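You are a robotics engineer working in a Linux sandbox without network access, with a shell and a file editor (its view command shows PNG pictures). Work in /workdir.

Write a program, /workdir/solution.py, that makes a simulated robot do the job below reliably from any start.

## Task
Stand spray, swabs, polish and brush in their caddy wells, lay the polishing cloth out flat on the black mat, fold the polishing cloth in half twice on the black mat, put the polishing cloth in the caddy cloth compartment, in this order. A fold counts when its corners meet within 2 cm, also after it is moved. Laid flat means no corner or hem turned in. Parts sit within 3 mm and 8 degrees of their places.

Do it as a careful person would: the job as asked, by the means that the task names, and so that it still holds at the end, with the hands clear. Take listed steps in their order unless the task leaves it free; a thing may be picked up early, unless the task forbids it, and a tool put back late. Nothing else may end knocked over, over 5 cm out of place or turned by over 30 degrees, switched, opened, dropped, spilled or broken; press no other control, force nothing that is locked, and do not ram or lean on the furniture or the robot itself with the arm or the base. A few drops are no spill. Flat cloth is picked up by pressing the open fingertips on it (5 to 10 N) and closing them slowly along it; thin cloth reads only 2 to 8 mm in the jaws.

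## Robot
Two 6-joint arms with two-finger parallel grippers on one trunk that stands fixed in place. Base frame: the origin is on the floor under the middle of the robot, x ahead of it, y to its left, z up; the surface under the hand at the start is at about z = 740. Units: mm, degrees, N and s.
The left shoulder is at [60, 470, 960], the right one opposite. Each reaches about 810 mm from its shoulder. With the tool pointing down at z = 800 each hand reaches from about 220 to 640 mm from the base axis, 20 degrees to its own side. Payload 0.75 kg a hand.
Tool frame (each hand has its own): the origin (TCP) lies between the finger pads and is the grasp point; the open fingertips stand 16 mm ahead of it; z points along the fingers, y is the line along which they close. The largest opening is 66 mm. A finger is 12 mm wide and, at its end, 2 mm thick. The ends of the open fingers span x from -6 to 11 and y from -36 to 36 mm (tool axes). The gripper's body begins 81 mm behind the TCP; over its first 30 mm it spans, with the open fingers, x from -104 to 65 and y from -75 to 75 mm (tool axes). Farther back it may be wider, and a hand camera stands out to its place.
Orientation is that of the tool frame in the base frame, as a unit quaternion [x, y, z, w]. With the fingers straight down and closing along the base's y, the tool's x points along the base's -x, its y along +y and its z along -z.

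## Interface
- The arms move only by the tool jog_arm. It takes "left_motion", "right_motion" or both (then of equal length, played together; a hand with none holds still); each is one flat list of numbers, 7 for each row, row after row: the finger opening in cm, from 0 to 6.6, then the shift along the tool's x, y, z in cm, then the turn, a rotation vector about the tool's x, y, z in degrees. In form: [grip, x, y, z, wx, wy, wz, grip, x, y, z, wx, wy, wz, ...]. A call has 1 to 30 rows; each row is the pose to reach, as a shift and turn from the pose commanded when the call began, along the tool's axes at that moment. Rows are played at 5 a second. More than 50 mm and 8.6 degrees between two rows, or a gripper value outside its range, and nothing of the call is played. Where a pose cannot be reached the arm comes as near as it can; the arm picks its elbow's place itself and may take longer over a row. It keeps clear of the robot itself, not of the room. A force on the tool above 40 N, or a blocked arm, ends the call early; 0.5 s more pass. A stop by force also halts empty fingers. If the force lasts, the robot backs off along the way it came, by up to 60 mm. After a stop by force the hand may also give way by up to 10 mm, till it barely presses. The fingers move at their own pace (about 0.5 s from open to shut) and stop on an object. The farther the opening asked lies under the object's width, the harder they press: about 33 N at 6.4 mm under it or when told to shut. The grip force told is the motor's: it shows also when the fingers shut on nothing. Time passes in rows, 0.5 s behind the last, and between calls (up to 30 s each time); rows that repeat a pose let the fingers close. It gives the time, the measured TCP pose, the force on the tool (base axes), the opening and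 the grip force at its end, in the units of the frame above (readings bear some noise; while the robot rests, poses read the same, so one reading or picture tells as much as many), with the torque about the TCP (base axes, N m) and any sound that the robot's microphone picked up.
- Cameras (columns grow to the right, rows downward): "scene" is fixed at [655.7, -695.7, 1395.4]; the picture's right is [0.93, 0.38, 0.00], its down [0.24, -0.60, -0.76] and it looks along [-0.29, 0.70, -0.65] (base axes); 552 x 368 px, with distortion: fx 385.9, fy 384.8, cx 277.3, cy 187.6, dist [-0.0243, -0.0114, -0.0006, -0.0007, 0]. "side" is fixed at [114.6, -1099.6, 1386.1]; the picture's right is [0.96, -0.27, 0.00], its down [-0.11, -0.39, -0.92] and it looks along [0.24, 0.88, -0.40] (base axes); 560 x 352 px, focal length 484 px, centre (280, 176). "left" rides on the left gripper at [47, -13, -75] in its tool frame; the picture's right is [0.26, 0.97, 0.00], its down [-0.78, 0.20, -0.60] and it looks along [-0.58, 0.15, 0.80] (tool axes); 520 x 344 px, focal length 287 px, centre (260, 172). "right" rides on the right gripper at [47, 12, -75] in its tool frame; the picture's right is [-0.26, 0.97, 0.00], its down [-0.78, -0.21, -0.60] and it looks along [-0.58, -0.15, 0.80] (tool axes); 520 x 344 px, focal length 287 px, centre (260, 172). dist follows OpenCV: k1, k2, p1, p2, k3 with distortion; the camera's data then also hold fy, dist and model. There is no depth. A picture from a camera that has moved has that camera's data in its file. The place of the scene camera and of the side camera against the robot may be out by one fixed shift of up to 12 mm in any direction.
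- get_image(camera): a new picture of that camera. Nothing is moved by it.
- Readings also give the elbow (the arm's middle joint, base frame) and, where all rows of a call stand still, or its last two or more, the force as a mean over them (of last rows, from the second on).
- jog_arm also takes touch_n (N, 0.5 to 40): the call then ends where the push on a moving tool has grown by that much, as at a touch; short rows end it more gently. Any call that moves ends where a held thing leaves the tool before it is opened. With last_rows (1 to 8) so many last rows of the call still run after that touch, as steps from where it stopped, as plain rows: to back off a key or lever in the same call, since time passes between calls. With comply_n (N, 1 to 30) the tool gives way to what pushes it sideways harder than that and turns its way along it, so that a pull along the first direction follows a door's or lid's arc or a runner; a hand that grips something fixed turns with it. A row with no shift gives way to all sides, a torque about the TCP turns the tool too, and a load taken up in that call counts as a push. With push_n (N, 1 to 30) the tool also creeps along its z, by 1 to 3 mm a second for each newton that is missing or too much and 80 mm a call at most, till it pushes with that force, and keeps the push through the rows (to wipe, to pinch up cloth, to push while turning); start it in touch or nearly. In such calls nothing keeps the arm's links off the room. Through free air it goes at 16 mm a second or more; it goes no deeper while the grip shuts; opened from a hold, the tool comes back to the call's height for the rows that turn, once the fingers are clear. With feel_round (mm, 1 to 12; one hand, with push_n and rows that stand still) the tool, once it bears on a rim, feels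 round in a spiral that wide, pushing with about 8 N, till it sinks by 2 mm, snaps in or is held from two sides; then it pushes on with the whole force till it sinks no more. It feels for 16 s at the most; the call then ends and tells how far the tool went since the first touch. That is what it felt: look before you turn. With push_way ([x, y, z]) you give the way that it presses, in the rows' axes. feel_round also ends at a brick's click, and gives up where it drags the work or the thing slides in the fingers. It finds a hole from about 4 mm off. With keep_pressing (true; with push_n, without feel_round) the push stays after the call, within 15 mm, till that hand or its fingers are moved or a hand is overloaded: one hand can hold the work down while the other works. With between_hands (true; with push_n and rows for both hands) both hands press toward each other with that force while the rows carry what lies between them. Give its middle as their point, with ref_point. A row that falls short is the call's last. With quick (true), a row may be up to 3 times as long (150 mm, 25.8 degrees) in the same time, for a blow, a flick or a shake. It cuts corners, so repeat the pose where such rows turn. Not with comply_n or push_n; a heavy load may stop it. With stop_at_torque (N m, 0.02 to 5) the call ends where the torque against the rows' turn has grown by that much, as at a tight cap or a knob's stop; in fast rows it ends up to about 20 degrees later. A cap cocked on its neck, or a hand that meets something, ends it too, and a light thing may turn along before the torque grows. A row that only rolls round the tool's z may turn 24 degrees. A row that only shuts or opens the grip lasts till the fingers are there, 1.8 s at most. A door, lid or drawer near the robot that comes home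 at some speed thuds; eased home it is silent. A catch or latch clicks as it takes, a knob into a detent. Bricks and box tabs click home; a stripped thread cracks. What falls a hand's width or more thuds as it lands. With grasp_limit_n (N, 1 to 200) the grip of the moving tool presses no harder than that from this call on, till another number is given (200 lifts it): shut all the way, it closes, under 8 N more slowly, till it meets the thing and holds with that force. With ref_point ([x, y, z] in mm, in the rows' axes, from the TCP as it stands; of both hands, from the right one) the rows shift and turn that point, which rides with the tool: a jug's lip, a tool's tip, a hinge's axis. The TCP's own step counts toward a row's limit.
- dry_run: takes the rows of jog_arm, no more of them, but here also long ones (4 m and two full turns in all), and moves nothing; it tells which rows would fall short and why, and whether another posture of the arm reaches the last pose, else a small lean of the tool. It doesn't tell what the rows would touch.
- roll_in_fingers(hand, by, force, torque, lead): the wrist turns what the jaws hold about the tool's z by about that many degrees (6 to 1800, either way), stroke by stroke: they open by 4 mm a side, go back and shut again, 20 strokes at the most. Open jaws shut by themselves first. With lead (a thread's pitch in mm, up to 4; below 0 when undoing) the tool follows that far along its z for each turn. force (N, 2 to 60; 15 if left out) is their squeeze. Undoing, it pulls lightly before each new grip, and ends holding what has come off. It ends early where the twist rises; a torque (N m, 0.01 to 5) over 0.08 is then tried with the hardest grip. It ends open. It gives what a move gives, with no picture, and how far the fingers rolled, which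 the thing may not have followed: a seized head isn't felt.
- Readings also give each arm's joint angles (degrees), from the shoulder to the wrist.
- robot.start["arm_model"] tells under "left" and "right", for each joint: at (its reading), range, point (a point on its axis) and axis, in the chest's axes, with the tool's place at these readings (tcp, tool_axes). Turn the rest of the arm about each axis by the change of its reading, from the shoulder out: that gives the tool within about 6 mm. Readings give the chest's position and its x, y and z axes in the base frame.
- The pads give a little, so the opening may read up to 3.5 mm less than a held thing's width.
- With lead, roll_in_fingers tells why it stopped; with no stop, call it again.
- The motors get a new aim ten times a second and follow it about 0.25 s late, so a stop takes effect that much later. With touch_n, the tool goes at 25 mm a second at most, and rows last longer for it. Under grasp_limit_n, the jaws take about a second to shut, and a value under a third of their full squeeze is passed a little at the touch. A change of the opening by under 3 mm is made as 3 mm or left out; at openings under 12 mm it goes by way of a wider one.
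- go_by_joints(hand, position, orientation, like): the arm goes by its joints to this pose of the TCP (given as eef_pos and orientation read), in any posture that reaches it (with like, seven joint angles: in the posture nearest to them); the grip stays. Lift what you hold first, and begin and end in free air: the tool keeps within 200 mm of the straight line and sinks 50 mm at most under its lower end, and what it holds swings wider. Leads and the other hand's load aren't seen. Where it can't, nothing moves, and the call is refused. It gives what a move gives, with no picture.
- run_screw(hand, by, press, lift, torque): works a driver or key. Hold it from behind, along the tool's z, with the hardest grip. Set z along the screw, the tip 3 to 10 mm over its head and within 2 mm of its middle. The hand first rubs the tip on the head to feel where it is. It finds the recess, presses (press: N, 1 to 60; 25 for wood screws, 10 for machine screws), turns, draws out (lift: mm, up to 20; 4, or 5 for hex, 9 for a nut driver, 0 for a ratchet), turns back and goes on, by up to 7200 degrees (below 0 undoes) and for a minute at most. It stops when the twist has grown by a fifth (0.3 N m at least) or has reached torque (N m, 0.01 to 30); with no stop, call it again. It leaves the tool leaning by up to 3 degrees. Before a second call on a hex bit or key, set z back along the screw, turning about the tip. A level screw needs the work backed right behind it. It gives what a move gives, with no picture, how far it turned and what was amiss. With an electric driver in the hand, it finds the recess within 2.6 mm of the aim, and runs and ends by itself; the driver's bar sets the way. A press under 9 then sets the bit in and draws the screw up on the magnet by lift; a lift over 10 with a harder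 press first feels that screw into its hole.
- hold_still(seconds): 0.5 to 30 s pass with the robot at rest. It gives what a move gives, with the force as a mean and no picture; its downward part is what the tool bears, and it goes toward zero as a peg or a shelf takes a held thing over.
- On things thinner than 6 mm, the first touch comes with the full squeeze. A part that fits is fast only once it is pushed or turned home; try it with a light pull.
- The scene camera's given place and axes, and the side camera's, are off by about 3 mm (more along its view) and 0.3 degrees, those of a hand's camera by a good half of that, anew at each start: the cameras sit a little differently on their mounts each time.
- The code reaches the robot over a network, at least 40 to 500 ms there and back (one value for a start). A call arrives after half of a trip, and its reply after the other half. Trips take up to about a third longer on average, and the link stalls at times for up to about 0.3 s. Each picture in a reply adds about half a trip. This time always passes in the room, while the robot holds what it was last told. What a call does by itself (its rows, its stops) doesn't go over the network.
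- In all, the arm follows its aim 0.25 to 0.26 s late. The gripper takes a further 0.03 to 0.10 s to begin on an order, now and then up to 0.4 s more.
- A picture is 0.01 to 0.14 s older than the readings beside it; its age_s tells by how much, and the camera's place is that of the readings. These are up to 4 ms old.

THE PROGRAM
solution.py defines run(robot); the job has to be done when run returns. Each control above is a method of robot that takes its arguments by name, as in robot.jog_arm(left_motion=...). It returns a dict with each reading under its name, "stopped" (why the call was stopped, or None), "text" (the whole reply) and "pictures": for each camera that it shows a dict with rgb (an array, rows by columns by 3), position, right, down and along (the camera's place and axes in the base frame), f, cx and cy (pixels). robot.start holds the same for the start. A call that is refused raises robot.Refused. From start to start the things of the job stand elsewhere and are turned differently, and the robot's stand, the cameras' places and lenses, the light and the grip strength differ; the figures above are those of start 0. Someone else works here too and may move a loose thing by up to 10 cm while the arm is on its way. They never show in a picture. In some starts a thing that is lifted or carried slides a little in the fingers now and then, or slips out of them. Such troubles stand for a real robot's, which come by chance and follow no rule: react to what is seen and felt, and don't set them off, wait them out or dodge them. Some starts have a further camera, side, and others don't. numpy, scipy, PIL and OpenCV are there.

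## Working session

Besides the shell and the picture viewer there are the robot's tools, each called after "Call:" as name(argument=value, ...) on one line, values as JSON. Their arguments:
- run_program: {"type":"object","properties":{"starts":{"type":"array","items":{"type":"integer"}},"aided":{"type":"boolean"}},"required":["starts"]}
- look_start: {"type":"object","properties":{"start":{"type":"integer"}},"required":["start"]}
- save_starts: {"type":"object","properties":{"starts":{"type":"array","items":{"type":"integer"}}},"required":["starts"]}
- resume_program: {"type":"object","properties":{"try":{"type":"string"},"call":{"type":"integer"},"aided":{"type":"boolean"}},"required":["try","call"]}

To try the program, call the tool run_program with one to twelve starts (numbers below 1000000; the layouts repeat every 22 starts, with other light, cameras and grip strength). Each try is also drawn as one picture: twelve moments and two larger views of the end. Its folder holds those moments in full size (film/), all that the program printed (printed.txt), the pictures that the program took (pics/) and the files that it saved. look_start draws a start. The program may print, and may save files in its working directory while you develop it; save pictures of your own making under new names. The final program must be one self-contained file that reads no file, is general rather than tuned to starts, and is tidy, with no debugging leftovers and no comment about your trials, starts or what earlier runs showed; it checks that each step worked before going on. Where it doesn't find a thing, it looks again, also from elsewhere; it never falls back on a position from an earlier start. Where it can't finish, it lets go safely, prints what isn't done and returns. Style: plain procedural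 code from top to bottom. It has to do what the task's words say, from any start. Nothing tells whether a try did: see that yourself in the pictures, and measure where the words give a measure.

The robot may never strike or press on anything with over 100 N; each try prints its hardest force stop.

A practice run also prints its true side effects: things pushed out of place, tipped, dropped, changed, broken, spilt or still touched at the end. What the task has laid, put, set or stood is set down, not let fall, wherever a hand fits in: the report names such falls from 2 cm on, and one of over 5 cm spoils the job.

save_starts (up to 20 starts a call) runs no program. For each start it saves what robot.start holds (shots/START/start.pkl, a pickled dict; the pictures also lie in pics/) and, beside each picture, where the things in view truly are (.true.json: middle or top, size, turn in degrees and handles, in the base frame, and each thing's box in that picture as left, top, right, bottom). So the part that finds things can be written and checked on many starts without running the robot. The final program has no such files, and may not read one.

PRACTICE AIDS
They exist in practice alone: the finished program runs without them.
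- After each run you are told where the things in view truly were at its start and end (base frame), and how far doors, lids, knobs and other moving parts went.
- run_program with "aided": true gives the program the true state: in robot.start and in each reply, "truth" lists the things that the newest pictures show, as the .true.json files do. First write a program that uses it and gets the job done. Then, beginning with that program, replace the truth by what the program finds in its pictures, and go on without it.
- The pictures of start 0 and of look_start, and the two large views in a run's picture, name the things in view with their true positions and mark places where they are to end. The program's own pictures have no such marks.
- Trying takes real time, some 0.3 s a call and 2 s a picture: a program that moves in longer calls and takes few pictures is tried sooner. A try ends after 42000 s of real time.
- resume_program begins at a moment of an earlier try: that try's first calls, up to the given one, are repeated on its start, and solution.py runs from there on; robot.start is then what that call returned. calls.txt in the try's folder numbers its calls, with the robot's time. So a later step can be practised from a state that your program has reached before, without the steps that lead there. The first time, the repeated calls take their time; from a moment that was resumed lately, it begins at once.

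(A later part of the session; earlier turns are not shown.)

```bash
cd /workdir && head -8 runs/012_start24/calls.txt | cut -c1-150; tail -3 runs/012_start24/calls.txt | cut -c1-150; cat dev/e6.py; cat dev/mock.py dev/t_mock7.py; sed -n 150,353p src/b_bottles.py
```

```text
1 2.3 s jog_arm
2 2.5 s get_image
3 5.4 s jog_arm
4 5.7 s get_image
5 8.5 s jog_arm
6 8.8 s get_image
7 12.8 s jog_arm
8 13.0 s get_image
133 234.4 s jog_arm
134 234.7 s get_image
135 237.4 s jog_arm

TRUE={'spray':'spray','swabs':'swab','polish':'polish b','brush':'lens'}
def run(robot):
    begin(robot)
    park(*HANDS)
    find_mat(); find_caddy()
    for n in BOTTLES: stand_bottle(n)
    park('left'); look('left')
"""offline kinematic check of solution.py: perfect arms, scripted vision"""
import pickle,json,sys,os,numpy as np
def setup(G,st):
    start=pickle.load(open(f'/workdir/shots/{st%22}/start.pkl','rb')); R=G['Rotation']
    T={}
    for c in ('scene','left','right'):
        t=json.load(open(f'/workdir/shots/{st%22}/pics/000_{c}.true.json'))
        for a in (t if isinstance(t,list) else t['things']): T[a['name']]=a
    class M:
        Refused=Exception
        def __init__(s):
            s.start=start; s.r=dict(start,stopped=None,pictures={}); s.P={h:(np.array(start[h+'_eef_pos']),R.from_quat(start[h+'_orientation']).as_matrix()) for h in G['HANDS']}; s.n=0; s.q={}
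        def jog_arm(s,**kw):
            s.n+=1; rows={h:np.reshape(kw[h+'_motion'],(-1,7)) for h in s.P if h+'_motion' in kw}; P0=dict(s.P); warn=set()
            for i in range(len(next(iter(rows.values())))):
                for h in rows:
                    r=rows[h][i]; p,a=P0[h]; p,a=p+a@r[1:4]*10,a@G['rot'](np.radians(r[4:]))
                    if np.linalg.norm(p-s.P[h][0])>50 or np.linalg.norm(G['rotvec'](a@s.P[h][1].T))>0.15: warn.add('step '+h)
                    s.P[h]=(p,a); q=np.degrees(G['inverse'](h,p,a)); d=np.linalg.norm(p-200*a[:,2]-G['SHOULDER'][h])
                    if d>600 or q[1]>69 or not 4<q[4]<125 or abs(q[5])>172 or (h in s.q and np.abs(q-s.q[h]).max()>40): warn.add(f'{h} d{d//20*20} q{(q//20*20).astype(int)}')
                    s.q[h]=q; qq=q*[-1,1,1,-1,1,-1] if h=='left' else q
                    s.r.update({h+'_eef_pos':list(p),h+'_orientation':list(R.from_matrix(a).as_quat()),h+'_joint angles':[qq[0],qq[1],0,*qq[2:]],h+'_grip_width':max(r[0]*10,2.0)})
                if G['hand_gap'](*s.P.values())<10: warn.add('hands close')
            s.r['time_s']+=0.2*(i+1)+0.5
            if warn: print('  call',s.n,sorted(warn)[:3],[f.lineno for f in __import__('traceback').extract_stack()[:-1] if f.filename=='sol'])
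            return dict(s.r)
        def hold_still(s,**kw): return dict(s.r)
    return M(),T
exec(open('dev/mock.py').read())
for st in (0,22,2,24,9,31,11,20):
    G={}; exec(compile(open('/workdir/solution.py').read(),'sol','exec'),G); m,T=setup(G,st); S=G['S']; print(st)
    os.getcwd=lambda:f'start{st}'
    def fm(): t=T['black mat']; S.x[30:33]=[*t['top'][:2],np.radians(t['yaw']+90)]
    c=np.array(T['polishing cloth']['own_corners'])[:,:2]; st8={'n':0}
    def see(k=None):
        global c
        if k:
            st8['n']+=1
            if st8['n']==2: return [(np.array([335.,20]),-0.9),(np.array([450.,-200]),2.0)]
            e=G['heading'](c[2]-c[3]); return [(c[3],e+.17),(c[2],e+3)]
        mt=S.x[30:33]; cy=min(0,mt[1]+45); xn=max(mt[0]-209,250)-5
        c=np.array([[xn+278,cy+139],[xn+278,cy-139],[xn,cy-139],[xn,cy+139]]); r=c.copy(); c[0]=c[3]; c[1]=c[2]; return r
    G.update(find_mat=fm,see=see,snap=lambda n:None,corners=lambda:c,truth=lambda n:{'lies_open':1},tcloth=lambda:0)
    G['_run'](m); print('  ',[o for o in G['_OUT'] if 'gap' in o or 'grips' in o], int(m.r['time_s']))
    views = []
    for x, yaw in ((320, 0.0), (450, -0.5), (290, -1.2), (580, None)):
        views += [calibrate(snap_at("left", at((x, y), TABLE + 30), 340, yaw, 0.36)) for y in range(420, -90, -100)]
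        best = {name: search_bottle(views, name) for name in names}
        for name in names:
            if best[name][0] < 0.55:
                best[name] = max(best[name], search_bottle(views, name, lying=True), key=lambda option: option[0])
            S.bottles[name] = best[name][1:] if best[name][0] > 0.25 else None
        if min(option[0] for option in best.values()) > 0.5:
            return


# ---------------------------------------------------------------- standing the bottles in their wells

def well_rim(name):
    return at(from_frame(frame("caddy"), WELLS[name][:2]), CADDY_TOP)


def other_bottles(name):
    """Place, radius and top of every other bottle."""
    return [(place[0][:2], BOTTLES[other].body[0], place[0][2] + BOTTLES[other].cap[2] * place[1][2])
            for other, place in S.bottles.items() if other != name and place]


def grasp_axes(name, point):
    """The most upright reachable tool axes that keep the open fingers away from the other bottles."""
    outward = heading(point - SHOULDER["left"])
    best = (-np.inf, None)
    for turn in np.radians(np.arange(-75, 76, 7.5)):
        for lean in np.radians(np.arange(0, 41, 4)):
            axes = tool_axes(outward + turn, lean)
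            if all(reachable("left", point + rise * UP, axes) for rise in (0, 50, 110)):
                room = 25.0
                for xy, radius, top in other_bottles(name):
                    x, y = np.abs(to_frame(np.r_[point[:2], outward + turn], xy))
                    spread = BOTTLES[name].body[0] + 16 + 0.45 * max(top + TIP - point[2], 0)
                    room = min(room, norm(np.maximum([x - 18, y - spread], 0)) - radius)
                best = max(best, (room - 4 * abs(turn) - 60 * lean, axes), key=lambda option: option[0])
                break
    return best[1]


def creep(hand, goal, axes, step=4.0, free=True):
    """Goes straight down in short steps while working off the sideways error.

    Unless the way is known to be free, it ends where the hand no longer follows; tells whether it arrived.
    """
    height = pose(hand)[0][2]
    while height > goal[2] + 0.01:
        height = max(height - step, goal[2])
        lag = pose(hand)[0][2] - aim(hand)[0][2]
        rebase(hand, np.array([0.7, 0.7, 0.7 * free]), 0.3 * free)
        if go(hand, at(goal, height), axes, speed=5 * step + 5) or (not free and lag > 7):
            return False
    return abs(pose(hand)[0][2] - goal[2]) < 4


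def pick_standing(name):
    """Takes a standing bottle; returns its foot and axis in the tool's frame, or None."""
    bottle = BOTTLES[name]
    opening = min(2 * bottle.body[0] + 26, OPEN)
    for _ in range(4):
        foot = S.bottles[name][0]
        point = foot + bottle.hold * UP
        axes = grasp_axes(name, point)
        if axes is None:
            return None
        above = max([TABLE + bottle.cap[2]] + [top for xy, _, top in other_bottles(name) if norm(xy - foot[:2]) < 110])
        back = -35 * direction(heading(-axes[:, 0]))
        travel("left", at(point[:2] + back, above + 45), axes, TABLE + 150, opening=OPEN)
        if not sight_bottle(look("left"), name):
            return None
        if norm(S.bottles[name][0] - foot) > 20:
            continue
        foot = S.bottles[name][0]
        go("left", at(foot, above + 30), axes, 120, opening)
        settle({"left": (at(foot, above + 30), axes)}, 2.5, 2)
        if not sight_bottle(look("left"), name, 24) or norm(S.bottles[name][0] - foot) > 8:
            continue
        point = S.bottles[name][0] + bottle.hold * UP
        if go("left", point + 16 * UP, axes, 70):
            go("left", at(point, above + 45))
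            continue
        creep("left", point, axes, 8)
        settle({"left": (point, axes)}, 1.8, 2)
        set_grip("left", 2 * bottle.body[0] + 6, 2)
        set_grip("left", 0, 4)
        p, axes = pose("left")
        dbg("grip", name, grip_width("left"), p - point, S.reading["left_finger_force"])
        if holding(name):
            in_tool = axes.T @ (S.bottles[name][0] - p)
            return in_tool - [0, (in_tool + bottle.hold * axes[2])[1], 0], axes[2]
        set_grip("left", opening)
        go("left", at(point, above + 45))
    return None


def holding(name):
    return -6 < grip_width("left") - 2 * BOTTLES[name].body[0] < 3


def carry_route(name, start, end):
    """A short way for a bottle's foot that stays low and clear of the other bottles."""
    best = (np.inf, None, None)
    for via in [(start + end) / 2] + list(table_grid((start + end) / 2, (150, 150), 30).reshape(-1, 2)):
        route = np.r_[np.linspace(start, via, 20), np.linspace(via, end, 20)]
        height = CADDY_TOP + 32
        for xy, radius, top in other_bottles(name):
            if norm(route - xy).min() < min(radius + 44, norm(start - xy) - 1, norm(end - xy) - 1):
                height = max(height, top + 28)
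        cost = norm(via - start) + norm(end - via) + 5 * height + 1000 * (not 220 < norm(via - SHOULDER["left"][:2]) < 570)
        best = min(best, (cost, via, height), key=lambda option: option[0])
    return best[1:]


def upright_axes(held, yaw):
    """Tool axes that hold the bottle upright, with the fingers closing across the heading yaw."""
    up = held[1]
    across = unit(np.array([0.0, 1.0, 0.0]) - up[1] * up)
    return rz(yaw) @ np.array([np.cross(across, up), across, up])


def measure_held(name, held):
    """Looks at the bottle in the hand and at the caddy; returns the bottle's foot and axis in the tool's frame."""
    view = look("left")
    p, axes = pose("left")
    fits = []
    for slide, swing in [(0, 0)] + [(slide, swing) for slide in (0, 7, 14, 21) for swing in (0, -0.15, 0.15)]:
        turn = ry(swing)
        fits.append(fit_bottle(view, name, p + axes @ turn @ (held[0] - slide * held[1]), axes @ turn @ held[1],
                               axes.T * [[3], [1.5], [3]], axes.T[:2] * [[0.015], [0.04]], (10, 6, 4, 2.5)))
        if fits[0][2] > 0.7:
            break
    foot, axis, quality = max(fits, key=lambda fit: fit[2])
    dbg("held", name, axes.T @ (foot - p), axes.T @ axis * 57, quality, len(fits), view.hits, "off", foot - well_rim(name), truth(TRUE[name]))
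    return (axes.T @ (foot - p), axes.T @ axis) if quality > 0.5 else held


def insert(name, held):
    """Carries the held bottle to its well and stands it in; tells whether it went home."""
    p, axes = pose("left")
    start = (p + axes @ held[0])[:2]
    via, height = carry_route(name, start, well_rim(name)[:2])
    yaw = frame("caddy")[2]
    first, last = aim("left")[1], upright_axes(held, yaw)
    middle = rot(rotvec(last @ first.T) / 2) @ first
    for xy, turned in ((start, first), (via, middle), (well_rim(name), last)):
        go("left", at(xy, height + 6) - turned @ held[0], turned, 130)
        if not holding(name):
            return False
        rebase("left", 0.5, 0.3)
    for _ in range(3):
        for gap in (30, 12, 3):
            axes = upright_axes(held, yaw)
            goal = well_rim(name) + gap * UP - axes @ held[0]
            if pose("left")[0][2] > goal[2] + 24:
                go("left", goal + 14 * UP, axes, 70)
            creep("left", goal, axes, 6 if gap > 10 else 3)
            held = measure_held(name, held)
        goal = well_rim(name) - axes @ held[0]
        if not creep("left", goal - 14 * UP, axes, 3, free=False):
            dbg("blocked", pose("left")[0] - goal, S.reading["left_wrist_force"])
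            feel = {"feel_round": 4} if pose("left")[0][2] > goal[2] - 5 else {}
            play({"left": [(*aim("left"), 0)] * 8}, push_n=7, push_way=[float(v) for v in -axes[2]], **feel)
            rebase("left")
        dbg("sunk", pose("left")[0] - goal, S.reading["left_wrist_force"])
        loosen("caddy", 1.5, 0.01)
        if pose("left")[0][2] < goal[2] - 8:
            creep("left", at(pose("left")[0], goal[2] - 30), axes, 4, free=False)
            dbg("home", pose("left")[0] - goal, S.reading["left_wrist_force"], truth(TRUE[name]))
            return True
        go("left", goal + 30 * UP, axes, 70)
    return False


def seated(name):
    """Looks whether the bottle stands on the floor of its well."""
    seat = at(well_rim(name), CADDY_FLOOR)
    view = calibrate(snap_at("left", seat + 40 * UP, 230, frame("caddy")[2] - 0.9, row=-0.15))
    foot, _, quality = fit_bottle(view, name, seat, UP, np.diag([0.7, 0.7, 5.0]), [])
    shown = bottle_evidence(view, name, seat[None], UP)[0][0]
    dbg("seated", name, foot - seat, quality, shown, truth(TRUE[name]), truth("disc") and truth("disc")["centre"])
    return shown > 0.12 and quality > 0.33 and foot[2] < seat[2] + 4


def stand_bottle(name):
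    for _ in range(6):
        if not S.bottles.get(name):
            survey()
        held = S.bottles[name] and S.bottles[name][1][2] > 0.5 and pick_standing(name)
        home = held and insert(name, held)
        if held and holding(name) and not home:
            raise Unfinished(name)
        rebase("left", np.array([0.7, 0.7, 0.5]))
        go("left", aim("left")[0], opening=2 * BOTTLES[name].body[0] + 22)
        go("left", at(aim("left")[0], TABLE + 170), speed=120)
        set_grip("left", OPEN, 2)
        if held and seated(name):
            S.filled.add(name)
            S.bottles[name] = (at(well_rim(name), CADDY_FLOOR), UP)
            return
        dbg("RETRY", name, held, home, truth(TRUE[name]))
        S.bottles[name] = None
    raise Unfinished(name)
```

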